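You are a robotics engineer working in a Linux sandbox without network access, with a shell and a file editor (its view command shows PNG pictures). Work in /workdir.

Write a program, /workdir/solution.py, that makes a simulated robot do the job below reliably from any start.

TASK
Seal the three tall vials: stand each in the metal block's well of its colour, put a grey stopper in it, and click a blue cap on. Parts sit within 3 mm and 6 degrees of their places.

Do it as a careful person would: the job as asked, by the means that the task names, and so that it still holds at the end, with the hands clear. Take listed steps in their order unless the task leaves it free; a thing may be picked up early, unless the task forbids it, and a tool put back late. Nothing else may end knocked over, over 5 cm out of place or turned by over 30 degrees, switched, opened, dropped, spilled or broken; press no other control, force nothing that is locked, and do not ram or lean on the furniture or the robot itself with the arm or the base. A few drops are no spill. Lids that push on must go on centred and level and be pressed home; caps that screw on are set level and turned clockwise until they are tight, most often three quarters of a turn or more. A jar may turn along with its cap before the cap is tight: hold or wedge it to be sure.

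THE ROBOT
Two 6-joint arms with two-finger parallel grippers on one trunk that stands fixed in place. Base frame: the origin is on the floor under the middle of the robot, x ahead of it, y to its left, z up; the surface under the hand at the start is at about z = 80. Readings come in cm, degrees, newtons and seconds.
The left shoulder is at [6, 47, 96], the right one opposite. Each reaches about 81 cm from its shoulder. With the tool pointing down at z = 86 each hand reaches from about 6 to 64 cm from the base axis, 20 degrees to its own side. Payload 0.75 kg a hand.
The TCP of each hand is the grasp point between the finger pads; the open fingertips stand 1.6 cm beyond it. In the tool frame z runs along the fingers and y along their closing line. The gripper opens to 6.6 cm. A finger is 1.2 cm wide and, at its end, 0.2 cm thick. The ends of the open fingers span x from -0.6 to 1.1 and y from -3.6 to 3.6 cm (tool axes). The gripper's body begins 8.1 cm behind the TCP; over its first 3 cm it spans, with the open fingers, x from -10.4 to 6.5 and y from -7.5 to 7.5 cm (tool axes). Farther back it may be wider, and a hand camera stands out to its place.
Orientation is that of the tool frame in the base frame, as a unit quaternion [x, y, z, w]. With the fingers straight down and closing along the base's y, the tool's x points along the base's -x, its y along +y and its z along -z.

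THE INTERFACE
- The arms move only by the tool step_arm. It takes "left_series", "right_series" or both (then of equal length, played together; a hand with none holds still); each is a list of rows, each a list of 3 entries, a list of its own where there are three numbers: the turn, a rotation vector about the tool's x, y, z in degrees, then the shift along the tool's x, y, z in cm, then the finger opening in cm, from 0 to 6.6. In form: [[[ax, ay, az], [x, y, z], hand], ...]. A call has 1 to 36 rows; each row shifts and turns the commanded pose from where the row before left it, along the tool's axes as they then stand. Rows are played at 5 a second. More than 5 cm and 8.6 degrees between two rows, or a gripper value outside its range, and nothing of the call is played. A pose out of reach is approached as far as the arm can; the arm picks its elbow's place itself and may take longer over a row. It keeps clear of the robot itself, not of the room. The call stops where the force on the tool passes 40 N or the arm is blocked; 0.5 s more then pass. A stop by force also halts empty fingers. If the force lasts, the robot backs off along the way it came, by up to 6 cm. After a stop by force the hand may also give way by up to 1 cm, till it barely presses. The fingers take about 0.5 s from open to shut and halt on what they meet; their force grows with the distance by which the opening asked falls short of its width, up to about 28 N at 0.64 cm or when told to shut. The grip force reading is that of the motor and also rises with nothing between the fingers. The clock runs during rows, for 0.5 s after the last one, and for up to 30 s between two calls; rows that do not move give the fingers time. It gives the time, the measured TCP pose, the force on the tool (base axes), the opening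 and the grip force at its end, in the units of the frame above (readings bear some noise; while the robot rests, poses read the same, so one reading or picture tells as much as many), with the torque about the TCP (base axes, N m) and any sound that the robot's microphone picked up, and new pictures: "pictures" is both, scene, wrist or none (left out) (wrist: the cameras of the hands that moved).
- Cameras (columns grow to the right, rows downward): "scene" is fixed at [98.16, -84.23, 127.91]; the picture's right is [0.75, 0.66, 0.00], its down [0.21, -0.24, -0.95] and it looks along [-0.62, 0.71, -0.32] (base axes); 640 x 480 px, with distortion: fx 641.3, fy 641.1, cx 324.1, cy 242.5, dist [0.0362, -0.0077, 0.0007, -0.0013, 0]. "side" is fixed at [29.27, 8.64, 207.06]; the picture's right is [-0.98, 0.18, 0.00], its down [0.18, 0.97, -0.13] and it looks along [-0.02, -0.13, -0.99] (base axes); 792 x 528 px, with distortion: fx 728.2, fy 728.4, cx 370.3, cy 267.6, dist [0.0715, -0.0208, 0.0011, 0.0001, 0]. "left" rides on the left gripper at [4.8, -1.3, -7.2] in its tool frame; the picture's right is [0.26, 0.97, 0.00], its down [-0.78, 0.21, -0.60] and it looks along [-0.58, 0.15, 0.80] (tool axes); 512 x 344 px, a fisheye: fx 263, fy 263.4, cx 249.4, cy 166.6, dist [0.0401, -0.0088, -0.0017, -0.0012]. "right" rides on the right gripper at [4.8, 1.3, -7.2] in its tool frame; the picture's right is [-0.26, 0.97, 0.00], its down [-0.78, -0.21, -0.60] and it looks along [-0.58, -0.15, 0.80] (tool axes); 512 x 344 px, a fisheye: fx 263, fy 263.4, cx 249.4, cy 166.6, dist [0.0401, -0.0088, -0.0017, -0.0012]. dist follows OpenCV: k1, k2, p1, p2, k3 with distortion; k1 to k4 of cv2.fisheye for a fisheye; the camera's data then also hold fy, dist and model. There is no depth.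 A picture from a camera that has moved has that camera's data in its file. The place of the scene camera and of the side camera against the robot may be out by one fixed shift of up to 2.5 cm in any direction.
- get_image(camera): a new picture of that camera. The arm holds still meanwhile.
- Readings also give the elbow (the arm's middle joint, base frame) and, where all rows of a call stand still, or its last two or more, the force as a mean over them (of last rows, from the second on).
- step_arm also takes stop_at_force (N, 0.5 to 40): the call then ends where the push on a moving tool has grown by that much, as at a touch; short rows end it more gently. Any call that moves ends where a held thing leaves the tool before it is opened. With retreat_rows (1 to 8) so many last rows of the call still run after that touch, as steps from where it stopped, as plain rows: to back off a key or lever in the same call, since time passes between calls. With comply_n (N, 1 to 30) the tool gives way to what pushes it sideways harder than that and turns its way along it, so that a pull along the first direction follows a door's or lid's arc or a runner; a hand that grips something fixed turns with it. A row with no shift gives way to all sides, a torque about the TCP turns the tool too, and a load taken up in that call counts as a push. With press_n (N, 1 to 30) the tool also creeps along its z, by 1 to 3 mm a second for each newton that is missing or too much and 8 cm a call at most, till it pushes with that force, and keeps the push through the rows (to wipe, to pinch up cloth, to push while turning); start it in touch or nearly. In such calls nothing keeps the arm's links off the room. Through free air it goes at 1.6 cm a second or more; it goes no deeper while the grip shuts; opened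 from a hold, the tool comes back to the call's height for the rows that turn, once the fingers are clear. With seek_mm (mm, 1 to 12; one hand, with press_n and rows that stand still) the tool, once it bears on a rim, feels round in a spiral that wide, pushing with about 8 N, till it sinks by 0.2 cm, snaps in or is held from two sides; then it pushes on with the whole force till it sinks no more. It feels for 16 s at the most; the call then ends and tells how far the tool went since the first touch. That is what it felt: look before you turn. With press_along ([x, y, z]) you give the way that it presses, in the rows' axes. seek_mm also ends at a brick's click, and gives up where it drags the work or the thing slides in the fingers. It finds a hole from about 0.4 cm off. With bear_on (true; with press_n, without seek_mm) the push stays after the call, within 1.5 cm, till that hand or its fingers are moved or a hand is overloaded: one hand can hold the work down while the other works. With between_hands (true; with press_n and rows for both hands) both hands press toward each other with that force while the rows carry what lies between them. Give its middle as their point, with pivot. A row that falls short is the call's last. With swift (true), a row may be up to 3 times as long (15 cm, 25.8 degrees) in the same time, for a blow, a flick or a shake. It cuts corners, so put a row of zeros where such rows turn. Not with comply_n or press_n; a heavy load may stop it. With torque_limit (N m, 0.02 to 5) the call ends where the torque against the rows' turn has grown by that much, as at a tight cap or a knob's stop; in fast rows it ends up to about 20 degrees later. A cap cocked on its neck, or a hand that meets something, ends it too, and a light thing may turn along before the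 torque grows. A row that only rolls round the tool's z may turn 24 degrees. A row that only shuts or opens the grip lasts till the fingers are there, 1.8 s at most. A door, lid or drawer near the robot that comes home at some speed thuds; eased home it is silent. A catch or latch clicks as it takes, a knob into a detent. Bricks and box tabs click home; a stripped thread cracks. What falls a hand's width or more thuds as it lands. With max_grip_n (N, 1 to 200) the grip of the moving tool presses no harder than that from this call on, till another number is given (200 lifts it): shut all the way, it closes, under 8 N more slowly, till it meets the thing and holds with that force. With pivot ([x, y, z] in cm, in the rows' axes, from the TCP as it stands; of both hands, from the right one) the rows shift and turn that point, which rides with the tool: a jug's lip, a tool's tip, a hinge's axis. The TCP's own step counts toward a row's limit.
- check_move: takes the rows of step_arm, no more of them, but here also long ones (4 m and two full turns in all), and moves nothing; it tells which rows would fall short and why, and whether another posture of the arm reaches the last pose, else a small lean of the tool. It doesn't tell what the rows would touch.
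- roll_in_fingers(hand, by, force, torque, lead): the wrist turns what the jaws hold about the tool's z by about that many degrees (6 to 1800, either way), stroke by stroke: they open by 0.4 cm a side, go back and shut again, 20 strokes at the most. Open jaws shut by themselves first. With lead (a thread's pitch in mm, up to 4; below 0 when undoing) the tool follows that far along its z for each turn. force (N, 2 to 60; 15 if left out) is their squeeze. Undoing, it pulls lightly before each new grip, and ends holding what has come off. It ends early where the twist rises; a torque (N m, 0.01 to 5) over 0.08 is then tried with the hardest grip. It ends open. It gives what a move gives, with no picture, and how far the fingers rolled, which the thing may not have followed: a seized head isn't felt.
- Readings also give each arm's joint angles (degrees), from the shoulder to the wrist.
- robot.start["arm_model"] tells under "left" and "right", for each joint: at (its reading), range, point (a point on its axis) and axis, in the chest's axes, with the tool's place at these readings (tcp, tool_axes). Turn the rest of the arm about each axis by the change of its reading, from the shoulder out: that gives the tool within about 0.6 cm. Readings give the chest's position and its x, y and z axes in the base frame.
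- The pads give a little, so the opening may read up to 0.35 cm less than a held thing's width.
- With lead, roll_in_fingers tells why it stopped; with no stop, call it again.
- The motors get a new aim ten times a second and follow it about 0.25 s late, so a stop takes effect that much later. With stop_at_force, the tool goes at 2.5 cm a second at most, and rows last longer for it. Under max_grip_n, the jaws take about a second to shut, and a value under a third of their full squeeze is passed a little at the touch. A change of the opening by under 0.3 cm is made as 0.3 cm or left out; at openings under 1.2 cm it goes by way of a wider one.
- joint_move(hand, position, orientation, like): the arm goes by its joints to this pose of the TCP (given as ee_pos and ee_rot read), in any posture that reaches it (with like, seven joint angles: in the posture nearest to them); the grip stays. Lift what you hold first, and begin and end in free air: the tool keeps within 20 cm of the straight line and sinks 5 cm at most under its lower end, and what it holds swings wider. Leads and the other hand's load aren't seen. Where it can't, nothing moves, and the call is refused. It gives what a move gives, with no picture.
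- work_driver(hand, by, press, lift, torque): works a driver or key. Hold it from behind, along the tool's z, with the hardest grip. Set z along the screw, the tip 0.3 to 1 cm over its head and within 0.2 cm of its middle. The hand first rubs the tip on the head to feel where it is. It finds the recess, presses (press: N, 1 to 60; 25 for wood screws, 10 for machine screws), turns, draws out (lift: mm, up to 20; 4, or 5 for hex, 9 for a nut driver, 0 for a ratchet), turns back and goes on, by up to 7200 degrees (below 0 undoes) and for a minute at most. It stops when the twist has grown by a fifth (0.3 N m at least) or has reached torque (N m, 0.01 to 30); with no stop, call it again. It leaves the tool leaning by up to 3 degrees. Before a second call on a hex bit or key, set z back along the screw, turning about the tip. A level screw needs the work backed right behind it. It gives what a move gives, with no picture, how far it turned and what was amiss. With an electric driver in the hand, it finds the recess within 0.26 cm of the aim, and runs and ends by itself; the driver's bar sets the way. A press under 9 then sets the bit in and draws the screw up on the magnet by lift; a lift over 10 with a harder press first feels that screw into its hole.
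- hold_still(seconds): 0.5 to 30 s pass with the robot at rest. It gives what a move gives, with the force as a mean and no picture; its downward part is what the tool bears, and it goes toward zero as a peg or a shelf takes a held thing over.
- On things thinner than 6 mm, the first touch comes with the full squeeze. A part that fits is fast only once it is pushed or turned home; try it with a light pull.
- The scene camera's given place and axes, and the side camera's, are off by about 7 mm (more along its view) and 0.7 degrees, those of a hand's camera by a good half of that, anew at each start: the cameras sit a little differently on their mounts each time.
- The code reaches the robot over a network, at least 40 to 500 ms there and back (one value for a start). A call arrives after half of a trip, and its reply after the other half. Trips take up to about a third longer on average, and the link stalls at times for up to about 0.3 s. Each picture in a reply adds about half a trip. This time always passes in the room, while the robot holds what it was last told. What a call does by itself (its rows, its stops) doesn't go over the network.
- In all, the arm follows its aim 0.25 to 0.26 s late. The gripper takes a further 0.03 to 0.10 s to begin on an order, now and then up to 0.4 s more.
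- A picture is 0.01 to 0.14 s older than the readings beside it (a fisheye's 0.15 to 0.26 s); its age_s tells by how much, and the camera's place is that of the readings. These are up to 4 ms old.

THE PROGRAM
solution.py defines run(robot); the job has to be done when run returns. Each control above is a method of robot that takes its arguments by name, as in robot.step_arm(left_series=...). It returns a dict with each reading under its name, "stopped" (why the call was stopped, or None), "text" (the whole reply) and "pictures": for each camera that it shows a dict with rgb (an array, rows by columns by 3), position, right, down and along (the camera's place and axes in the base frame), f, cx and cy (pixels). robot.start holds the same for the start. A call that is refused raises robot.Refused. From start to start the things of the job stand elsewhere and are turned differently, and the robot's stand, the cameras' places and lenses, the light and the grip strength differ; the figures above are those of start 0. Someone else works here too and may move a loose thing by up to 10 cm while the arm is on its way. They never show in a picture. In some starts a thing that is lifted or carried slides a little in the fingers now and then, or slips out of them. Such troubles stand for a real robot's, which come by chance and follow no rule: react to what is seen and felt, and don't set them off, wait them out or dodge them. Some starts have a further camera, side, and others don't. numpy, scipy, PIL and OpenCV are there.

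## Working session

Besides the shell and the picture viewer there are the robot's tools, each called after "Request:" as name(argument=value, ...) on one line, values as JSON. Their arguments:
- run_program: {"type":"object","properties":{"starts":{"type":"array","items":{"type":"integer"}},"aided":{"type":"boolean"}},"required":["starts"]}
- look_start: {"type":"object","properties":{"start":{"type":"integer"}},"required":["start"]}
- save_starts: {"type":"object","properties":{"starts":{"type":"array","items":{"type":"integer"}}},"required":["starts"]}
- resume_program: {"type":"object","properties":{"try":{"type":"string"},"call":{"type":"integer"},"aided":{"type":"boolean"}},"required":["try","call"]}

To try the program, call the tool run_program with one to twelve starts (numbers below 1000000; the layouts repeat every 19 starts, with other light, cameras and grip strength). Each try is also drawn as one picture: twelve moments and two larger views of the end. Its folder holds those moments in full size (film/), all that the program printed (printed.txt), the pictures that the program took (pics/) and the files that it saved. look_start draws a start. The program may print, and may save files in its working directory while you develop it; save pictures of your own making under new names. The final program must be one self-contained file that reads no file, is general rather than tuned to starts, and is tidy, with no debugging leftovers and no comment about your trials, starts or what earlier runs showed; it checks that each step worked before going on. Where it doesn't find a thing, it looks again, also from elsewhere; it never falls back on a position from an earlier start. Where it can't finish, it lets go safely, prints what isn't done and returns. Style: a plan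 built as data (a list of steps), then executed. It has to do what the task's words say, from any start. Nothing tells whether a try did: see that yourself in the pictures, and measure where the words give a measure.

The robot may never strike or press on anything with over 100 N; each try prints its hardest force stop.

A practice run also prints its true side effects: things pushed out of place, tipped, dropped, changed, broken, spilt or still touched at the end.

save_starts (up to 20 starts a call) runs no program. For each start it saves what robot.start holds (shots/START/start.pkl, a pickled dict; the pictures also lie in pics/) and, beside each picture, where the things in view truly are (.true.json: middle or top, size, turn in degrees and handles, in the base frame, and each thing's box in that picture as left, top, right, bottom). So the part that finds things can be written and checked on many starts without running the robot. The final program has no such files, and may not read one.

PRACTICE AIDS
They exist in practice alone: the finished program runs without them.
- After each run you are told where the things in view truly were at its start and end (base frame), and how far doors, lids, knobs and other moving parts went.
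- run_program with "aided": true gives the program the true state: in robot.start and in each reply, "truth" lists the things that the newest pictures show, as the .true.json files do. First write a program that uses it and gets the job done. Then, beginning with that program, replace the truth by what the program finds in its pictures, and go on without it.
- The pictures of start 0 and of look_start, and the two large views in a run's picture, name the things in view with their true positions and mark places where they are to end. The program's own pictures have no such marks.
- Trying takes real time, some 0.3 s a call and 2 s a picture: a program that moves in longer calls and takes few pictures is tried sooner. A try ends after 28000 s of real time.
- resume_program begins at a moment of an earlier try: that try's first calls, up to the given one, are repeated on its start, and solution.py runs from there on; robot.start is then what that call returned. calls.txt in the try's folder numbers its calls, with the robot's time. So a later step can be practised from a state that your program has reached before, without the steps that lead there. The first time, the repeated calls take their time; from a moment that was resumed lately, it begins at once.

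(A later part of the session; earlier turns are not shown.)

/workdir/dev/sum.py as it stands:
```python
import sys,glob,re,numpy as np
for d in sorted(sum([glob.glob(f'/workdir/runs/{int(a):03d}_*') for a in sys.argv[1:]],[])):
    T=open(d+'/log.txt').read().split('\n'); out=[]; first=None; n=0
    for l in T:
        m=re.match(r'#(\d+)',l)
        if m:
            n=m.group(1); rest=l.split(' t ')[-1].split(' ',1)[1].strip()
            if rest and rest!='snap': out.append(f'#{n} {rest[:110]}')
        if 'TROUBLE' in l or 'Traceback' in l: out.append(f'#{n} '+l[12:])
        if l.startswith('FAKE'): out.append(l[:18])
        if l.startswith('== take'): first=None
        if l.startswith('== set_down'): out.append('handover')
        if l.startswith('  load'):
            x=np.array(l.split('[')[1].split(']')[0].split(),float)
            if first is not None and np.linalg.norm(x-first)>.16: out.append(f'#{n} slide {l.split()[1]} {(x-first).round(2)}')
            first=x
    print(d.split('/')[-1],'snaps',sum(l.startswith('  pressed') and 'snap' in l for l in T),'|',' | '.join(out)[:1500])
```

```bash
cd /workdir && ls && wc -l src/*.py && cat dev/mk.sh && python3 dev/sum.py 28 | head -120
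```

```text
__pycache__
dev
pics
runs
shots
solution.py
src
src_v1
src_v2
src_v3
src_v4
start0
tmp
  118 src/a_base.py
  295 src/b_vision.py
   91 src/c_hand.py
  191 src/d_survey.py
  221 src/e_arm.py
  133 src/f_room.py
  596 src/g_job.py
 1645 total
#!/bin/bash
# mk.sh probe.py : src (a..e or all) + probe -> solution.py
cd /workdir; (cat src/*.py; echo; echo "import sys; sys.path.insert(0,'/workdir/dev')"; echo "from shim import *"; cat "$@") > solution.py; python3 -m py_compile solution.py && wc -l solution.py
028_start1 snaps 3 | FAKE topple [49.11 | FAKE topple [ 38.5 | #265 the stopper is no longer there | handover | #348 the stopper is no longer there | #375 the stopper is no longer there | handover
028_start12 snaps 3 | FAKE topple [31.64 | FAKE topple [ 35.0 | #287 the stopper is no longer there | #293 the stopper is no longer there | handover | handover
028_start14 snaps 3 | handover | FAKE topple [26.11 | FAKE topple [ 32.7 | #318 the stopper is no longer there | #324 the stopper is no longer there | handover | handover
028_start17 snaps 3 | FAKE topple [ 44.3 | FAKE topple [ 34.4 | #273 the stopper is no longer there | #285 the stopper is no longer there | #291 the stopper is no longer there | handover | handover | #376 the stopper is no longer there
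028_start6 snaps 3 | FAKE topple [27.28 | FAKE topple [26.97 | #275 the stopper is no longer there | handover | handover
028_start9 snaps 3 | FAKE topple [ 46.8 | #205 the stopper is no longer there | FAKE topple [28.74 | handover | #350 the stopper is no longer there | handover
```

```bash
cd /workdir && cat src/a_base.py src/b_vision.py
```

```text
"""Seal three headspace vials: vial into its well, stopper into the vial, cap on top.

The arms' readings are some degrees off, so the program first calibrates each arm and
its hand camera on the things that lie on the bench.  From then on it measures parts by
fitting their outlines in the hand cameras' pictures.  Lengths are in cm.
"""
from copy import copy
from dataclasses import dataclass, field
from itertools import combinations, product

import cv2
import numpy as np
from scipy.optimize import linear_sum_assignment
from scipy.spatial.transform import Rotation

HANDS = ("left", "right")
COLOURS = ("red", "green", "yellow")
UP = np.array([0.0, 0.0, 1.0])

BENCH = 80.0
BLOCK_SIZE = (18.0, 6.0, 2.8)
PITCH = 5.6                 # between neighbouring wells, and between a holder's holes


class Trouble(Exception):
    """A step went wrong; it may be tried again."""


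# ---------------------------------------------------------------- geometry

def unit(v):
    return v / np.linalg.norm(v, axis=-1, keepdims=True)


def turn(rotvec):
    return Rotation.from_rotvec(rotvec).as_matrix()


def turn_between(a, b):
    """Rotation vector, in the base frame, that takes orientation a to b."""
    return Rotation.from_matrix(b @ a.T).as_rotvec()


def angle(a, b):
    return np.degrees(np.arccos(np.clip(unit(a) @ unit(b), -1, 1)))


def level(azimuth):
    """Horizontal unit vector at this azimuth (degrees)."""
    return np.array([np.cos(np.radians(azimuth)), np.sin(np.radians(azimuth)), 0.0])


def azimuth_of(v):
    return np.degrees(np.arctan2(v[1], v[0]))


def apart(a, b):
    """Horizontal distance."""
    return np.hypot(a[0] - b[0], a[1] - b[1])


def frame_along(axis):
    """Rotation matrix whose third column is the axis."""
    x = unit(np.cross([0.0, 1.0, 0.0] if abs(axis[1]) < 0.9 else [1.0, 0.0, 0.0], axis))
    return np.column_stack([x, np.cross(axis, x), axis])


def cylinder(centre, axis, radius, below, above):
    """Points round a cylinder about the centre."""
    circle = np.array([level(a) for a in range(0, 360, 30)]) @ frame_along(axis).T * radius
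    return np.vstack([centre + circle + axis * z for z in np.linspace(-below, above, 5)])


def leaning(azimuth, lean):
    """Tool orientation with a level closing line; the fingers point down, leaning by
    `lean` degrees toward the azimuth."""
    z = level(azimuth) * np.sin(np.radians(lean)) - UP * np.cos(np.radians(lean))
    y = level(azimuth + 90)
    return np.column_stack([np.cross(y, z), y, z])


class Chain:
    """Kinematics of one arm as its readings have it (six joints, radians)."""
    USED = [0, 1, 3, 4, 5, 6]

    def __init__(self, model, chest):
        self.zero = np.radians(model["at"])[self.USED]
        self.limits = np.radians(model["range"])[self.USED]
        self.axes = unit(np.array(model["axis"], float)[self.USED])
        self.points = np.array(model["point"], float)[self.USED] + chest
        self.tcp = np.array(model["tcp"]) + chest
        self.tool = Rotation.from_matrix(np.array(model["tool_axes"]).T).as_matrix()
        self.shoulder = self.points[1]

    def forward(self, q):
        """Tool position and orientation, and each joint's axis and a point on it."""
        R, t = np.eye(3), np.zeros(3)
        axes, points = [], []
        turns = turn(self.axes * (q - self.zero)[:, None])
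        for axis, point, Q in zip(self.axes, self.points, turns):
            axes.append(R @ axis)
            points.append(R @ point + t)
            R, t = R @ Q, t + R @ (point - Q @ point)
        return R @ self.tcp + t, R @ self.tool, np.array(axes), np.array(points)

    def inverse(self, p, R, q, pose=None):
        """Joints near q that put the tool at (p, R), or None; pose corrects `forward`."""
        for _ in range(25):
            state = self.forward(q)
            here, axes, points = state[0], state[2], state[3]
            true_p, true_R = pose(*state) if pose else state[:2]
            miss = np.r_[p - true_p, turn_between(true_R, R)]
            if np.abs(miss).max() < 1e-4:
                return q
            J = np.vstack([np.cross(axes, here - points).T, axes.T])
            step = np.linalg.solve(J.T @ J + 1e-5 * np.eye(6), J.T @ miss)
            q = q + step / max(1.0, np.abs(step).max() / 0.5)
        return None


# ---------------------------------------------------------------- pictures

@dataclass(frozen=True)
class Shape:
    """A round thing.  Each section is (radius, height, radius, height) about the point
    that stands for the thing, which is `height` over the bench when it stands there."""
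    sections: tuple
    height: float
    foot: float = 0.0       # how far the thing reaches below that point
    top: float = 0.0        # and above it
    glass: bool = False     # a coloured band round glass, of which the near half counts


SHAPES = {
    "ring": Shape(((1.96, 0.0, 1.96, 0.0),), 2.8),
    "vial": Shape(((1.14, -0.84, 1.14, 0.84),), 4.7, 4.7, 2.8, True),
    "band": Shape(((1.14, -0.84, 1.14, 0.84),), 5.55, 2.7, 3.6, True),     # of a vial in its well
    "stopper": Shape(((0.95, -0.2, 0.95, 0.2), (0.56, -1.08, 0.6, -0.2)), 1.17, 1.17, 0.2),
    "flange": Shape(((0.96, -0.21, 0.96, 0.21),), 8.67),                   # of a stopper in its vial
    "cap": Shape(((1.27, -0.68, 1.27, 0.68),), 0.71, 0.71, 0.69),
    "small hole": Shape(((0.6, 0.0, 0.6, 0.0),), 0.8),
    "large hole": Shape(((1.2, 0.0, 1.2, 0.0),), 1.6),
}
KINDS_OF = {"red": ("ring", "vial"), "green": ("ring", "vial"), "yellow": ("ring", "vial"),
            "blue": ("cap",), "grey": ("stopper",), "dark": ("small hole", "large hole")}
WELL_SIGNS = ("ring", "band")
TOPPLED = [unit(level(a) + 0.445 * UP) for a in range(0, 360, 15)]  # axes of a stopper on its side
TINT_OF = {"stopper": "grey", "flange": "grey", "cap": "blue"}
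TINTS = {"red": (1, -0.7, -0.3), "green": (-0.8, 1, -0.2), "yellow": (0.4, 0.6, -1),
         "blue": (-0.2, -0.8, 1), "grey": (-0.33, -0.34, -0.33), "dark": (-0.33, -0.34, -0.33)}
HUES = {"red": (340, 374), "yellow": (38, 64), "green": (105, 172), "blue": (211, 248)}


@dataclass
class Fit:
    """A shape fitted in one picture."""
    kind: str
    colour: str
    centre: np.ndarray
    support: float          # share of the whole outline that lies on an edge
    agreement: float        # the same share of the part that is in view
    scatter: float          # px
    size: float             # px
    information: np.ndarray


class Picture:
    """A hand camera's picture; R (columns right, down, along) and c place the camera."""

    def __init__(self, data):
        self.rgb = np.ascontiguousarray(data["rgb"]).astype(np.float32)
        self.focal = np.array([data["f"], data.get("fy", data["f"])])
        self.middle = np.array([data["cx"], data["cy"]])
        self.dist = np.array(data.get("dist", [0.0] * 4))[:4]
        axes = np.column_stack([data["right"], data["down"], data["along"]])
        self.R = Rotation.from_matrix(axes).as_matrix()
        self.c = np.array(data["position"], float)
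        self.hidden = np.zeros(self.rgb.shape[:2], np.uint8)
        self.masks = self._colour_masks()

    def _bend(self, theta):
        return 1 + sum(k * theta ** (2 * i + 2) for i, k in enumerate(self.dist))

    def project(self, points):
        v = (points - self.c) @ self.R
        r = np.hypot(v[..., 0], v[..., 1]) + 1e-9
        theta = np.minimum(np.arctan2(r, v[..., 2]), 1.5)
        return self.middle + self.focal * v[..., :2] * (theta * self._bend(theta) / r)[..., None]

    def rays(self, pixels):
        m = (np.asarray(pixels, float) - self.middle) / self.focal
        r = theta = np.linalg.norm(m, axis=-1, keepdims=True) + 1e-9
        for _ in range(6):
            theta = r / self._bend(theta)
        return np.concatenate([m / r * np.sin(theta), np.cos(theta)], -1) @ self.R.T

    def on_plane(self, pixels, z):
        ray = self.rays(pixels)
        return self.c + ray * ((z - self.c[2]) / np.minimum(ray[..., 2:], -1e-3))

    def in_view(self, pixels, margin=2):
        rows, columns = self.hidden.shape
        u, v = np.round(pixels[..., 0]).astype(int), np.round(pixels[..., 1]).astype(int)
        inside = (u >= margin) & (u < columns - margin) & (v >= margin) & (v < rows - margin)
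        return inside & (self.hidden[np.clip(v, 0, rows - 1), np.clip(u, 0, columns - 1)] == 0)

    def hide(self, points):
        """Take no notice of what the picture shows of the convex body round these points."""
        if ((points - self.c) @ self.R[:, 2]).min() > 0:
            hull = cv2.convexHull(np.round(self.project(points)).astype(np.int32))
            cv2.fillConvexPoly(self.hidden, hull, 1)

    @staticmethod
    def sample(image, pixels):
        return cv2.remap(image, pixels.astype(np.float32), None, cv2.INTER_LINEAR,
                         borderMode=cv2.BORDER_REPLICATE)

    def _colour_masks(self):
        smooth = cv2.GaussianBlur(self.rgb, (0, 0), 0.8)
        grey = smooth.mean(2)
        bright = smooth[(grey > np.percentile(grey, 55)) & (smooth.max(2) < 250)]
        if len(bright) > 500:
            white = np.median(bright, 0)
            gain = np.clip(white.mean() / white, 0.8, 1.25).astype(np.float32)
            self.rgb, smooth = self.rgb * gain, smooth * gain
        hue, saturation, value = cv2.split(cv2.cvtColor(smooth, cv2.COLOR_RGB2HSV))
        chroma = saturation * value
        strong = (saturation > 0.3) & (chroma > 22)
        masks, self.tinged = {}, {}         # glare and shadow leave only a tinge of a colour
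        for name, (low, high) in HUES.items():
            masks[name] = strong & ((hue - low) % 360 < high - low)
            faint = ~strong & ((hue - low + 22) % 360 < high - low + 44)
            tinged = masks[name] | faint & (smooth @ TINTS[name] > (6 if name == "blue" else 12))
            self.tinged[name] = cv2.dilate(tinged.astype(np.uint8), np.ones((3, 3), np.uint8))
        around = cv2.morphologyEx(grey, cv2.MORPH_CLOSE, np.ones((75, 75), np.uint8))
        self.shade = grey / np.maximum(around, 1)
        self.plain = (saturation < 0.25) | (chroma < 18)
        self.vivid = saturation > 0.62
        return masks

    def blobs(self, colour):
        """Middle and area of each patch of this colour."""
        if colour in self.masks:
            layers = [self.masks[colour], self.masks[colour] & self.vivid]
        else:
            limits = (0.4, 0.55) if colour == "dark" else (0.45, 0.55, 0.65, 0.75)
            layers = [self.plain & (self.shade < limit) for limit in limits]
        for layer in layers:
            mask = (layer & (self.hidden == 0)).astype(np.uint8)
            for contour in cv2.findContours(mask, cv2.RETR_LIST, cv2.CHAIN_APPROX_SIMPLE)[0]:
                m = cv2.moments(cv2.convexHull(contour))
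                if m["m00"] > 14 and cv2.contourArea(contour, True) < 0:
                    yield np.array([m["m10"], m["m01"]]) / m["m00"], m["m00"]

    def outline(self, kind, centre, axis):
        """Points on the shape's outline (about its centre) and their outward normals."""
        phi = np.linspace(0, 2 * np.pi, 48, endpoint=False)
        circle = np.column_stack([np.cos(phi), np.sin(phi), 0 * phi]) @ frame_along(axis).T
        loops = []
        for r0, z0, r1, z1 in SHAPES[kind].sections:
            points = circle * r0 + axis * z0
            if z1 != z0:
                points = np.vstack([points, circle * r1 + axis * z1])
            hull = cv2.convexHull(self.project(centre + points).astype(np.float32),
                                  returnPoints=False)[:, 0]
            if SHAPES[kind].glass:
                facing = np.flatnonzero(circle @ (self.c - centre) > r0)
                if len(facing) > 4:
                    side = circle[facing] @ np.cross(axis, self.c - centre)
                    facing = facing[np.argsort(side)]
                    hull = np.r_[facing, facing[::-1] + len(phi)]
            loops.append(points[hull])
        pixels = [self.project(centre + loop).astype(np.float32) for loop in loops]
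        points, normals = [], []
        for i, (loop, uv) in enumerate(zip(loops, pixels)):
            run = np.r_[0, np.cumsum(np.linalg.norm(np.roll(uv, -1, 0) - uv, axis=1))]
            at = np.linspace(0, run[-1], int(np.clip(run[-1] / 2, 16, 90)), endpoint=False)
            along = np.column_stack([np.interp(at, run, np.r_[x, x[0]]) for x in loop.T])
            here = self.project(centre + along)
            tangent = unit(np.roll(here, -1, 0) - np.roll(here, 1, 0) + 1e-9)
            normal = tangent[:, ::-1] * [1, -1] * np.sign(cv2.contourArea(uv, True))
            keep = np.ones(len(at), bool)
            for other in pixels[:i] + pixels[i + 1:]:
                keep &= [cv2.pointPolygonTest(other, tuple(p), True) < -2 for p in here]
            points.append(along[keep])
            normals.append(normal[keep])
        return np.vstack(points), np.vstack(normals)

    def edges(self, colour, pixels, normals, reach):
        """How far along each normal the colour ends, and whether an edge is there."""
        steps = np.arange(-reach - 2.5, reach + 2.51, 0.5)
        line = pixels[:, None] + normals[:, None] * steps[:, None]
        beside = normals[:, None, ::-1] * [0.8, -0.8]
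        profile = sum(self.sample(self.rgb, line + s * beside) for s in (-1, 0, 1)) / 3
        change = cv2.filter2D(profile, -1, np.array([[1, 2, 2, 0, -2, -2, -1]]) / 5)
        drop, contrast = change @ TINTS[colour], np.linalg.norm(change, axis=2)
        if colour == "grey":        # what lies behind it may be lighter, darker or coloured
            drop = 0.58 * contrast
        elif colour in HUES:
            drop = np.maximum(drop, 0) + 0.25 * contrast
        peak = (drop >= np.roll(drop, 1, 1)) & (drop >= np.roll(drop, -1, 1))
        score = drop * peak * np.exp(-0.5 * (steps / (0.8 * reach)) ** 2) * (abs(steps) <= reach)
        rows, best = np.arange(len(pixels)), np.clip(score.argmax(1), 4, len(steps) - 5)
        before, at, after = (drop[rows, best + i] for i in (-1, 0, 1))
        bend = np.minimum(before - 2 * at + after, -1e-6)
        offset = steps[best] + 0.25 * np.clip((before - after) / bend, -1, 1)
        inside = self.tinged.get(colour, self.plain).astype(np.uint8)
        found = (score[rows, best] > 7) & (self.sample(inside, line[rows, best - 3][None])[0] > 0)
        return offset, found

    def fit(self, kind, colour, first, axis=UP, reach=6.0):
        """Move the shape from its first place till its outline lies on edges."""
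        centre, ray, distance = first, unit(first - self.c), np.linalg.norm(first - self.c)
        prior = np.eye(3) * 1e-2 + np.outer(ray, ray) / (0.06 * distance) ** 2
        for reach in (reach, reach, max(2.0, reach / 2), 2.0, 2.0):
            points, normals = self.outline(kind, centre, axis)
            pixels = self.project(centre + points)
            visible = self.in_view(pixels)
            offset, found = self.edges(colour, pixels, normals, reach)
            found &= visible
            if found.sum() < 8:
                return None
            J = np.column_stack([((self.project(centre + points + 1e-3 * way) - pixels)
                                  * normals).sum(1) * 1e3 for way in np.eye(3)])
            step = np.zeros(3)
            for scale in (reach, reach / 2, reach / 4, reach / 4):
                weight = found / (1 + ((offset - J @ step) / scale) ** 2) ** 2
                information = J.T @ (J * weight[:, None])
                step = np.linalg.solve(information + prior,
                                       J.T @ (weight * offset) - prior @ (centre - first))
            centre = centre + step
            if not 0.5 < np.linalg.norm(centre - self.c) / distance < 2:
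                return None
        error = np.abs(offset - J @ step)
        good = found & (error < 0.9)
        if good.sum() < 8:
            return None
        return Fit(kind, colour, centre, good.mean(), good.sum() / visible.sum(),
                   np.sqrt(np.mean(error[good] ** 2)), np.ptp(pixels, axis=0).max(), information)

    def shows(self, kind, at):
        """The share of a standing thing's outline that is in view."""
        ray = unit(at - self.c)
        if ray @ self.R[:, 2] < 0.3 or SHAPES[kind].glass and angle(ray, -UP) < 22:
            return 0.0
        return self.in_view(self.project(at + self.outline(kind, at, UP)[0])).mean()

    def sight(self, kind, colour, at, axis=UP):
        """The fit of a thing that should be about here, or None if it isn't."""
        ray = at - self.c
        distance = np.linalg.norm(ray)
        best = None
        for reach in np.clip(np.array([0.08, 0.3, 0.6]) * self.focal[0] / distance, 2, 16):
            fit = self.fit(kind, colour, at, axis, reach)
            least = best.agreement + 0.1 if best else 0.55
            if fit and fit.agreement > least and fit.support > 0.25:
                off = fit.centre - at
                if (np.linalg.norm(np.cross(unit(ray), off)) < 0.8
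                        and abs(unit(ray) @ off) < 0.12 * distance):
                    best = fit
        return best

    def opaque(self, centre):
        """Whether a level disc about this point is of one shade, darker than the bench."""
        disc = np.vstack([cylinder(centre, UP, radius, 0, 0) for radius in (0.25, 0.7)])
        shade = self.sample(self.shade, self.project(disc)[None])
        return np.percentile(shade, 80) < 0.82 and shade.std() < 0.09

    def fit_blob(self, kind, colour, middle, area, axis):
        """Fit the shape to a patch, if the patch has the size that it would have on the bench."""
        aim, z = np.array(middle), BENCH + SHAPES[kind].height
        for _ in range(2):
            centre = self.on_plane(aim, z)
            if not 4 < np.linalg.norm(centre - self.c) < 60:
                return None
            pixels = self.project(centre + self.outline(kind, centre, axis)[0])
            m = cv2.moments(cv2.convexHull(pixels.astype(np.float32)))
            if not 0.4 * m["m00"] < area < 2.0 * m["m00"]:
                return None
            aim += middle - np.array([m["m10"], m["m01"]]) / m["m00"]
        reach = np.clip(0.2 * np.sqrt(area), 2.5, 9)
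        fit = self.fit(kind, colour, self.on_plane(aim, z), axis, reach)
        if fit and fit.support > 0.6 and fit.agreement > 0.72 and fit.size > 9:
            if 0.8 < (self.c[2] - fit.centre[2]) / (self.c[2] - z) < 1.25:
                return fit
        return None

    def things(self, seated, toppled):
        """Every known thing that the picture shows on the bench.  The vials of the `seated`
        colours are in their wells; with `toppled`, stoppers may lie on their sides."""
        fits = []
        for colour, kinds in (KINDS_OF | dict.fromkeys(seated, WELL_SIGNS)).items():
            seen, axes = [], [UP] + TOPPLED[::2] * (toppled and colour == "grey")
            for middle, area in self.blobs(colour):
                if any(np.linalg.norm(middle - m) < 1.5 and 0.8 < area / a < 1.25 for m, a in seen):
                    continue
                seen.append((middle, area))
                tries = (self.fit_blob(kind, colour, middle, area, axis)
                         for kind in kinds for axis in axes)
                fits += filter(None, tries)
        kept = []
        for fit in sorted(fits, key=lambda f: (f.colour not in HUES, f.colour == "dark"
                                               and f.agreement < 0.95, f.scatter - f.agreement)):
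            if not any(self.covers(other, fit) for other in kept):
                kept.append(fit)
        return kept

    def covers(self, one, other):
        """Whether the other's middle lies on the body of the one."""
        shape = SHAPES[one.kind]
        ends = [0.0] if other.colour in HUES else np.linspace(-shape.foot, shape.top, 9)
        body = self.project(one.centre + np.outer(ends, UP))
        return np.linalg.norm(body - self.project(other.centre), axis=1).min() < 0.45 * one.size
```

```bash
cd /workdir && cat src/c_hand.py src/d_survey.py src/e_arm.py
```

```text
# ---------------------------------------------------------------- hand and arm calibration

# One finger about its inner face, in the tool frame: corners of the tip, and the way the
# two long edges run that the hand's camera sees.
TIP_NEAR, TIP_FAR = np.array([0.87, 0.0, 1.56]), np.array([-0.10, 0.0, 1.56])
TIP_BACK = TIP_NEAR + [0.0, 0.25, 0.0]
FAR_EDGE, NEAR_EDGE = np.array([-0.362, 0.1, -1.0]), np.array([0.203, 0.424, -1.0])
KNUCKLE = np.array([[x, y, z] for x in (-1.0, 2.5) for y in (0.6, 3.8) for z in (-3.0, -6.0)])


def both_fingers(points, width):
    return [(points + [0, width / 2, 0]) * [1, side, 1] for side in (-1, 1)]


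def finger_mask(picture, p, R, width, grow=3):
    """Where the fingers of the tool at (p, R) are in the picture."""
    steps = np.linspace(0, 7, 15)[:, None]
    blade = np.vstack([TIP_FAR + FAR_EDGE * steps, TIP_BACK + NEAR_EDGE * steps,
                       TIP_NEAR + [0.203, 0.1, -1] * steps])
    slices = [blade[[i, i + 1, i + 15, i + 16, i + 30, i + 31]] for i in range(14)]
    mask = np.zeros(picture.hidden.shape, np.uint8)
    for solid in slices + [KNUCKLE]:
        for points in both_fingers(solid, width):
            pixels = np.round(picture.project(p + points @ R.T)).astype(np.int32)
            cv2.fillConvexPoly(mask, cv2.convexHull(pixels), 1)
    return cv2.dilate(mask, np.ones((grow, grow), np.uint8))


def fit_fingers(picture, width, c, R):
    """The camera's true place (c, R) in the tool frame, from the fingers' edges in a picture,
    and the share of the edges that fit."""
    lines = [(TIP_NEAR, TIP_FAR - TIP_NEAR, np.linspace(0.2, 0.8, 8), 1),
             (TIP_FAR, FAR_EDGE, np.linspace(0.3, 4, 16), 1),
             (TIP_BACK, NEAR_EDGE, np.linspace(0.3, 3, 16), -1)]
    points = np.vstack([start + way * at[:, None] for start, way, at, _ in lines])
    ahead = np.vstack([start + way * (at[:, None] + 0.01 * sense)
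                       for start, way, at, sense in lines])
    spread = np.r_[[0.35] * 3, np.radians([0.3] * 3)]

    def project(x, where):
        picture.c, picture.R = c + x[:3], turn(x[3:]) @ R
        return picture.project(where)

    x = np.zeros(6)
    for reach in (24, 20, 12, 6, 3, 2, 2):
        rows = []
        for side, here, there in zip((-1, 1), both_fingers(points, width),
                                     both_fingers(ahead, width)):
            pixels = project(x, here)
            normals = unit(project(x, there) - pixels)[:, ::-1] * [-side, side]
            offset, found = picture.edges("dark", pixels, normals, reach)
            J = [((project(x + 1e-4 * e, here) - pixels) * normals).sum(1) * 1e4 for e in np.eye(6)]
            rows.append(np.column_stack(J + [offset])[found])
        J, offset = np.hsplit(np.vstack(rows), [6])
        offset, step = offset[:, 0], np.zeros(6)
        for scale in (reach, reach / 2, reach / 4, reach / 4):
            weight = 1 / (1 + ((offset - J @ step) / scale) ** 2) ** 2
            step = np.linalg.solve(J.T @ (J * weight[:, None]) + np.diag(spread ** -2.0),
                                   J.T @ (weight * offset) - x / spread ** 2)
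        x += step
    share = (np.abs(offset - J @ step) < 0.8).sum() / (2 * len(points))
    return c + x[:3], turn(x[3:]) @ R, share


# What can be off in an arm: joint zeros (6), sag of four joints under the arm's weight,
# the camera's turn (3) and shift (3) on the tool, and the place of the arm's foot (3).
ARM_SPREAD = np.r_[np.radians([1.5, 1.0, 1.0, 3.0, 3.0, 3.0]), np.radians([0.1, 0.2, 0.5, 0.5]),
                   np.radians([0.4] * 3), [0.15] * 3, [0.25] * 3]


def weight_torques(p, axes, points):
    """Gravity's torque on joints two to five, in rough units."""
    links = [((points[1] + points[2]) / 2, 1.0, 1), ((points[2] + points[4]) / 2, 0.8, 3),
             ((points[4] + p) / 2, 0.8, 4)]
    return np.array([sum(axes[j] @ np.cross(at - points[j], -UP * mass / 10)
                         for at, mass, last in links if j <= last) for j in range(1, 5)])


def true_cameras(error, c, R, axes, points, torques):
    """Where cameras truly are that read (c, R), for an arm with this error; all stacked."""
    c = c + R @ error[13:16]
    R = R @ turn(error[10:13])
    off = np.tile(error[:6], (len(c), 1))
    off[:, 1:5] += torques * error[6:10]
    for j in reversed(range(6)):
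        Q = turn(axes[:, j] * off[:, j:j + 1])
        c = points[:, j] + np.einsum("nij,nj->ni", Q, c - points[:, j])
        R = Q @ R
    return c + error[16:19], R


# ---------------------------------------------------------------- what stands where

@dataclass(eq=False)
class View:
    """A picture, with the arm's readings in the form that `true_cameras` takes."""
    hand: str
    picture: Picture
    reading: tuple
    number: int = 0
    found: list = field(default_factory=list)       # (kind, colour, ray in the camera's axes)


@dataclass(eq=False)
class Mark:
    """A thing that stands on the bench, and the rays along which views have seen it."""
    kind: str
    colour: str
    at: np.ndarray
    rays: dict = field(default_factory=dict)        # by the view's number
    belief: float = 0.0     # rises when it is seen, falls when it should be and isn't
    seen: int = 0           # the number of the last view that showed it
    late: bool = False      # it wasn't there at first
    gone: bool = False


class Survey:
    """The things on the bench and the arms' errors, adjusted together."""

    def __init__(self):
        self.error = {hand: np.zeros(len(ARM_SPREAD)) for hand in HANDS}
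        self.views, self.marks, self.count = [], [], 0

    def place(self, view):
        c, R = true_cameras(self.error[view.hand], *(x[None] for x in view.reading))
        view.picture.c, view.picture.R = c[0], R[0]

    def take_in(self, view, seated=(), toppled=False):
        picture = view.picture
        view.found = [(fit.kind, fit.colour, unit((fit.centre - picture.c) @ picture.R))
                      for fit in picture.things(seated, toppled)]
        view.number = self.count = self.count + 1

    def learn(self, view):
        """Calibrate on this view, too."""
        self.take_in(view)
        self.views.append(view)
        self.match(view, 2.5)
        self.adjust(2.5)

    def update(self, view, seated, toppled):
        """Bring the marks up to date, leaving the calibration as it is."""
        known = len(self.marks)
        self.take_in(view, seated, toppled)
        self.match(view, 1.3)
        for mark in self.marks[known:]:
            mark.late = True
        self.check(view)

    def match(self, view, gate):
        """Give each find to the nearest mark of its sort, or begin a new mark."""
        self.place(view)
        picture = view.picture
        for kind, colour, ray in view.found:
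            way = picture.R @ ray
            distance = (BENCH + SHAPES[kind].height - picture.c[2]) / min(way[2], -0.05)
            at = picture.c + way * distance
            alike = [m for m in self.marks if (m.kind, m.colour) == (kind, colour)
                     and not m.gone and view.number not in m.rays]
            misses = [np.linalg.norm(np.cross(m.at - at, way)) for m in alike]
            single = gate > 2 and kind in ("ring", "vial")
            if alike and min(misses) < gate * (2.5 if single else 1):
                mark = alike[int(np.argmin(misses))]
            else:
                mark = Mark(kind, colour, at)
                self.marks.append(mark)
            mark.rays[view.number], mark.seen = ray, view.number
            mark.belief = min(max(mark.belief, 0) + 1, 4)

    def check(self, view):
        """Look straight at each mark that the view should show and hasn't."""
        picture = view.picture
        for mark in self.marks:
            if mark.gone or view.number in mark.rays or np.linalg.norm(mark.at - picture.c) > 40:
                continue
            if picture.shows(mark.kind, mark.at) < 0.85:
                continue
            fit = picture.fit(mark.kind, mark.colour, mark.at, reach=3.0)
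            if fit and fit.support > 0.55 and fit.agreement > 0.7 and self.agrees(fit, mark, view):
                mark.rays[view.number] = unit((fit.centre - picture.c) @ picture.R)
                mark.belief = min(mark.belief + 0.5, 4)
            else:
                mark.belief -= 0.5
        self.marks = [m for m in self.marks if m.belief > -1 or len(m.rays) > 3]

    @staticmethod
    def agrees(fit, mark, view):
        ray, off = mark.at - view.picture.c, fit.centre - mark.at
        return (np.linalg.norm(np.cross(unit(ray), off)) < 0.4
                and abs(unit(ray) @ off) < 0.1 * np.linalg.norm(ray))

    def rebuild(self):
        """Sort all finds afresh, ever more strictly, as the calibration gets better."""
        for gate in (1.0, 0.6):
            self.marks = []
            for view in self.views:
                self.match(view, gate)
            self.adjust(gate)
        for view in self.views:
            self.place(view)
            self.check(view)
        self.adjust(gate)
        self.views = []

    def adjust(self, gate):
        """Robust least squares over the arms' errors and the places of the marks."""
        marks = [m for m in self.marks if len(m.rays) > 1]
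        if not marks:
            return
        index = {view.number: i for i, view in enumerate(self.views)}
        finds = [(index[n], k, ray) for k, m in enumerate(marks) for n, ray in m.rays.items()]
        views, which, rays = map(np.array, zip(*finds))
        sides = np.array([HANDS.index(view.hand) for view in self.views])
        readings = [np.array(x) for x in zip(*[view.reading for view in self.views])]
        errors = np.array([self.error[hand] for hand in HANDS])
        places = np.array([m.at for m in marks])
        blur = np.array([0.06 if m.kind == "vial" else 0.03 for m in marks])[which]

        def misses(errors, places):
            (c0, R0), (c1, R1) = (true_cameras(error, *readings) for error in errors)
            c, R = np.where(sides[:, None], c1, c0), np.where(sides[:, None, None], R1, R0)
            ways = np.einsum("ni,nij->nj", places[which] - c[views], R[views])
            noise = np.hypot(0.0015, blur / np.linalg.norm(ways, axis=1))
            return (unit(ways) - rays) / noise[:, None]

        n, rows = len(ARM_SPREAD), np.arange(len(rays))
        prior = np.r_[np.tile(ARM_SPREAD, 2) ** -2.0, np.full(2 * len(marks), 1e-2)]
        for scale in (12 * gate, 5 * gate, max(2.0, 2 * gate)):
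            miss = misses(errors, places)
            J = np.zeros((len(rays), 3, len(prior)))
            for k, e in enumerate(np.eye(n)):
                J[rows, :, sides[views] * n + k] = (misses(errors + 1e-5 * e, places) - miss) * 1e5
            for k, e in enumerate(np.eye(3)[:2]):
                J[rows, :, 2 * n + 2 * which + k] = (misses(errors, places + 1e-5 * e) - miss) * 1e5
            weight = np.repeat(1 / (1 + (miss ** 2).sum(1) / scale ** 2), 3)
            J = J.reshape(-1, len(prior))
            drift = np.r_[errors.ravel(), np.zeros(2 * len(marks))]
            step = np.linalg.solve(J.T @ (J * weight[:, None]) + np.diag(prior),
                                   -J.T @ (weight * miss.ravel()) - prior * drift)
            errors = errors + step[:2 * n].reshape(2, n)
            places[:, :2] += step[2 * n:].reshape(-1, 2)
        self.error = dict(zip(HANDS, errors))
        for mark, at in zip(marks, places):
            mark.at = at

    def standing(self, kind, colour=None):
        """The marks of this sort, the surest first."""
        marks = [m for m in self.marks if m.kind == kind and colour in (None, m.colour)
                 and not m.gone and m.belief > 0]
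        return sorted(marks, key=lambda m: (-m.belief, -len(m.rays)))

    def wells(self):
        """Each well's place, from the latest signs of two that lie the right way apart."""
        signs = [(i, np.r_[m.at[:2], BENCH + SHAPES["ring"].height], m)
                 for i, colour in enumerate(COLOURS)
                 for kind in WELL_SIGNS for m in self.standing(kind, colour)]
        pairs = [(min(m.seen, n.seen), m.belief + n.belief + j - i, i, a, (b - a) / (j - i))
                 for (i, a, m), (j, b, n) in combinations(signs, 2)
                 if i < j and abs(apart(a, b) - PITCH * (j - i)) < 0.45]
        if not pairs:
            return None
        first, at, stride = max(pairs, key=lambda pair: pair[:2])[2:]
        return {colour: at + stride * (i - first) for i, colour in enumerate(COLOURS)}


class Fix:
    """Where a thing is, from its expected height and its fits in several close pictures."""

    def __init__(self, at):
        self.at, self.weight, self.count = at, np.diag([1.0, 1.0, 0.12 ** -2]), 0

    def add(self, picture, fit, offset=0.0):
        ray = fit.centre - picture.c
        by_size = 0.03 if SHAPES[fit.kind].glass else 0.008
        spread = (np.linalg.inv(fit.information + 1e-3 * np.eye(3))
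                  + 0.003 ** 2 * (ray @ ray) * np.eye(3) + by_size ** 2 * np.outer(ray, ray))
        weight = np.linalg.inv(spread)
        self.weight = self.weight + weight
        self.at = self.at + np.linalg.solve(self.weight, weight @ (fit.centre + offset - self.at))
        self.count += 1


# ---------------------------------------------------------------- one arm

LONGEST_REACH = 59.7        # from the shoulder to the wrist, short of a straight elbow
EASY_REACH = 58.3           # the same with a margin, for planning
HAND_LENGTH = 20.0
PLAY = np.radians([0.27, 0.75, 0.42, 0.12, 0.14, 0.22])     # friction lets a joint trail this far
SOFTNESS = np.radians([0.45, 0.21, 0.22, 0.35, 0.07, 2.2])  # it gives this much for each N m
DOWN = leaning(0, 0)


class Arm:
    """Moves one arm to true poses and takes its camera's pictures."""

    def __init__(self, robot, hand, survey):
        start = robot.start
        self.robot, self.hand, self.survey = robot, hand, survey
        self.side = 1 if hand == "left" else -1
        self.chain = Chain(start["arm_model"][hand], np.array(start["chest position"]))
        self.heard, self.parked = "", False
        self.read(start)
        self.aim, self.opening, self.slack = self.q, self.width, np.zeros(6)
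        self.lens, (p, R) = Picture(start["pictures"][hand]), self.chain.forward(self.q)[:2]
        self.camera = (self.lens.c - p) @ R, R.T @ self.lens.R

    def read(self, reply):
        p = np.array(reply[self.hand + "_ee_pos"])
        R = Rotation.from_quat(reply[self.hand + "_ee_rot"]).as_matrix()
        rough = np.radians(reply[self.hand + "_joint angles"])[Chain.USED]
        exact = self.chain.inverse(p, R, rough)
        self.q = rough if exact is None else exact
        self.width = reply[self.hand + "_width"]
        self.push = reply[self.hand + "_contact_force"][2]
        self.heard += str(reply.get("heard") or "")
        self.reply = reply

    def reading(self, p, R, axes, points):
        return (p + R @ self.camera[0], R @ self.camera[1], axes, points,
                weight_torques(p, axes, points))

    def corrected(self, *state):
        c, R = true_cameras(self.survey.error[self.hand], *(x[None] for x in self.reading(*state)))
        R = R[0] @ self.camera[1].T
        return c[0] - R @ self.camera[0], R

    def pose(self):
        """Where the tool truly is."""
        return self.corrected(*self.chain.forward(self.q))

    def at(self, point):
        """Where this point of the tool frame truly is."""
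        p, R = self.pose()
        return p + R @ point

    def bearing(self, p):
        return azimuth_of(p - self.chain.shoulder)

    def stretch(self, p, R):
        return np.linalg.norm(p - HAND_LENGTH * R[:, 2] - self.chain.shoulder)

    def drawn_in(self, p, R):
        """The nearest place to p, at its height, that the tool reaches with ease."""
        inward = -level(self.bearing(p - HAND_LENGTH * R[:, 2]))
        places = (p + inward * way for way in np.arange(0, 40, 0.25))
        return next((x for x in places if self.stretch(x, R) <= EASY_REACH), p)

    def polar(self, p, R):
        """A pose as the wrist's bearing and radius, the tool's height, its twist and its tilt."""
        wrist, azimuth = p - HAND_LENGTH * R[:, 2], azimuth_of(R[:, 1]) - 90
        bearing = self.bearing(wrist)
        return np.r_[bearing, apart(wrist, self.chain.shoulder), p[2],
                     (azimuth - bearing + 180) % 360 - 180,
                     turn_between(DOWN, turn(UP * np.radians(-azimuth)) @ R)]

    def from_polar(self, polar):
        R = turn(UP * np.radians(polar[0] + polar[3])) @ turn(polar[4:]) @ DOWN
        p = self.chain.shoulder + level(polar[0]) * polar[1] + HAND_LENGTH * R[:, 2]
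        return np.r_[p[:2], polar[2]], R

    def joints(self, p, R, seed):
        """Joints near the seed that truly put the tool at (p, R), or None."""
        q = self.chain.inverse(p, R, seed, self.corrected)
        if q is None:
            return None
        low, high = self.chain.limits.T
        points = self.chain.forward(q)[3]
        within = np.all((q > low + 0.04) & (q < high - 0.04))
        return q if within and np.linalg.norm(points[4] - points[1]) <= LONGEST_REACH else None

    def reaches(self, p, R):
        """Whether the arm can work at this pose; it steers badly with a straight wrist."""
        bearing, twist = self.polar(p, R)[[0, 3]] * self.side
        q = self.joints(p, R, np.radians([-bearing, 10, 80, 0, 70, twist]))
        return q is not None and q[4] > np.radians(17)

    def play(self, path, opening=None, picture=False):
        """Command these joint angles, one row each."""
        self.opening = self.opening if opening is None else opening
        poses = [self.chain.forward(q)[:2] for q in [self.aim, *path]]
        rows = [[np.degrees(R.T @ turn_between(R, next_R)).round(6).tolist(),
                 (R.T @ (next_p - p)).tolist(), float(min(self.opening, 6.6))]
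                for (p, R), (next_p, next_R) in zip(poses, poses[1:])]
        try:
            self.read(self.robot.step_arm(**{self.hand + "_series": rows},
                                          pictures="wrist" if picture else "none"))
        except self.robot.Refused as refusal:
            raise Trouble(f"the {self.hand} arm refused a move: {refusal}") from refusal
        self.parked = False
        for q in path:
            self.aim, self.slack = q, np.clip(self.slack + q - self.aim, -PLAY, PLAY)
        if self.reply["stopped"] or "out of reach" in self.reply["text"]:
            self.aim, self.slack = self.q, np.zeros(6)
        if self.reply["stopped"]:
            raise Trouble(f"the {self.hand} arm was stopped: {self.reply['stopped']}")

    def sweep(self, p, R, opening=None, pace=3.0):
        """Move through free air to (p, R), round the shoulder, so that a load stays upright."""
        first, goal = self.polar(*self.corrected(*self.chain.forward(self.aim))), self.polar(p, R)
        rough = [self.from_polar(x) for x in np.linspace(first, goal, 9)]
        rows = 8 * max(max(np.linalg.norm(b[0] - a[0]) / pace,
                           np.degrees(np.linalg.norm(turn_between(a[1], b[1]))) / 6.5)
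                       for a, b in zip(rough, rough[1:]))
        path = [self.aim]
        for polar in np.linspace(first, goal, int(rows) + 2)[1:]:
            path.append(self.joints(*self.from_polar(polar), path[-1]))
            if path[-1] is None:
                raise Trouble("a place is out of reach")
        for i in range(1, len(path), 36):
            self.play(path[i:i + 36], opening)

    def park(self, tilt=np.zeros(3)):
        if not self.parked:
            self.sweep(*self.from_polar(np.r_[14 * self.side, 13, BENCH + 24, 0, tilt]), pace=4.0)
            self.parked = True

    def levers(self, point):
        """How the joints shift the tool's point, and how a shift of the tool turns the joints."""
        here, facing, axes, points = self.chain.forward(self.q)
        to_joints = np.linalg.pinv(np.vstack([np.cross(axes, here - points).T, axes.T]))[:, :3]
        return np.cross(axes, here + facing @ point - points).T, to_joints

    def step(self, target, point, pace=1.0):
        """Shift the tool, unturned, so that its point comes to the target, allowing for play."""
        miss = target - self.at(point)
        to_point, to_joints = self.levers(point)
        shift = miss.copy()
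        for _ in range(40):
            ahead = self.slack + to_joints @ shift
            shift += 0.7 * (miss - to_point @ (ahead - np.clip(ahead, -PLAY, PLAY)))
        (p, R), path = self.corrected(*self.chain.forward(self.aim)), [self.aim]
        for share in np.linspace(0, 1, int(np.linalg.norm(shift) / pace) + 3)[1:]:
            path.append(self.chain.inverse(p + shift * share, R, path[-1], self.corrected))
            if path[-1] is None:
                raise Trouble("a place is out of reach")
        self.play(path[1:])

    def lower(self, target, point):
        """Let the tool's point down to the target in short steps, till it bears on something."""
        here, free = self.at(point), 3.5
        for _ in range(int((here[2] - target[2]) / 0.3) + 5):
            way = target - here
            if way[2] > -0.12:
                break
            steer = 0.8 if apart(here, target) > 0.06 else 0.0
            self.step(here + way * [steer, steer, 1 / np.ceil(-way[2] / 0.4)], point)
            before, here = here, self.at(point)
            if before[2] - here[2] > 0.25:
                free = min(max(free, self.push), 6.0)
            elif self.push > free + 3.5:
                break
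        return here[2]

    def settle(self, target, point, tolerance):
        """Come down to the target, from above again as long as it is missed."""
        for tries in range(4):
            if tries:
                self.step(target + UP * 1.0, point)
            self.lower(target, point)
            if apart(self.at(point), target) < tolerance * (1 + tries / 4):
                break

    def press(self, target, point, limit):
        """Push the tool's point straight down, ever harder, till something snaps, the force is
        at its limit or the point is at the target; then ease off."""
        rest, slack = self.aim, self.slack
        for _ in range(14):
            way = target - self.at(point)
            if "snap" in self.heard or self.push > limit or way[2] > 0:
                break
            to_point, to_joints = self.levers(point)
            more = SOFTNESS * (-0.04 * UP @ to_point) + to_joints @ (way * [0.8, 0.8, 0])
            self.play(np.linspace(self.aim, self.aim + more, 5)[1:])
        self.play(np.linspace(self.aim, rest, 5)[1:])
        self.slack = slack

    def grip(self, opening):
        self.play([self.aim] * 3, opening)

    def look(self):
        """A view from where the arm rests."""
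        self.play([self.aim] * 2, picture=True)
        view = View(self.hand, Picture(self.reply["pictures"][self.hand]),
                    self.reading(*self.chain.forward(self.q)))
        self.survey.place(view)
        view.picture.hidden = finger_mask(view.picture, *self.pose(), self.width)
        return view

    def preview(self, R, opening):
        """A picture that tells only what the fingers would hide, with the TCP at the origin."""
        picture = copy(self.lens)
        picture.c, picture.R = R @ self.camera[0], R @ self.camera[1]
        picture.hidden = finger_mask(picture, np.zeros(3), R, opening)
        return picture

    def find_fingers(self):
        """Tell the camera's true place on the tool from the fingers' edges."""
        c, R, share = fit_fingers(self.look().picture, self.width, *self.camera)
        if share > 0.7:
            self.camera = c, R
        return share > 0.7
```

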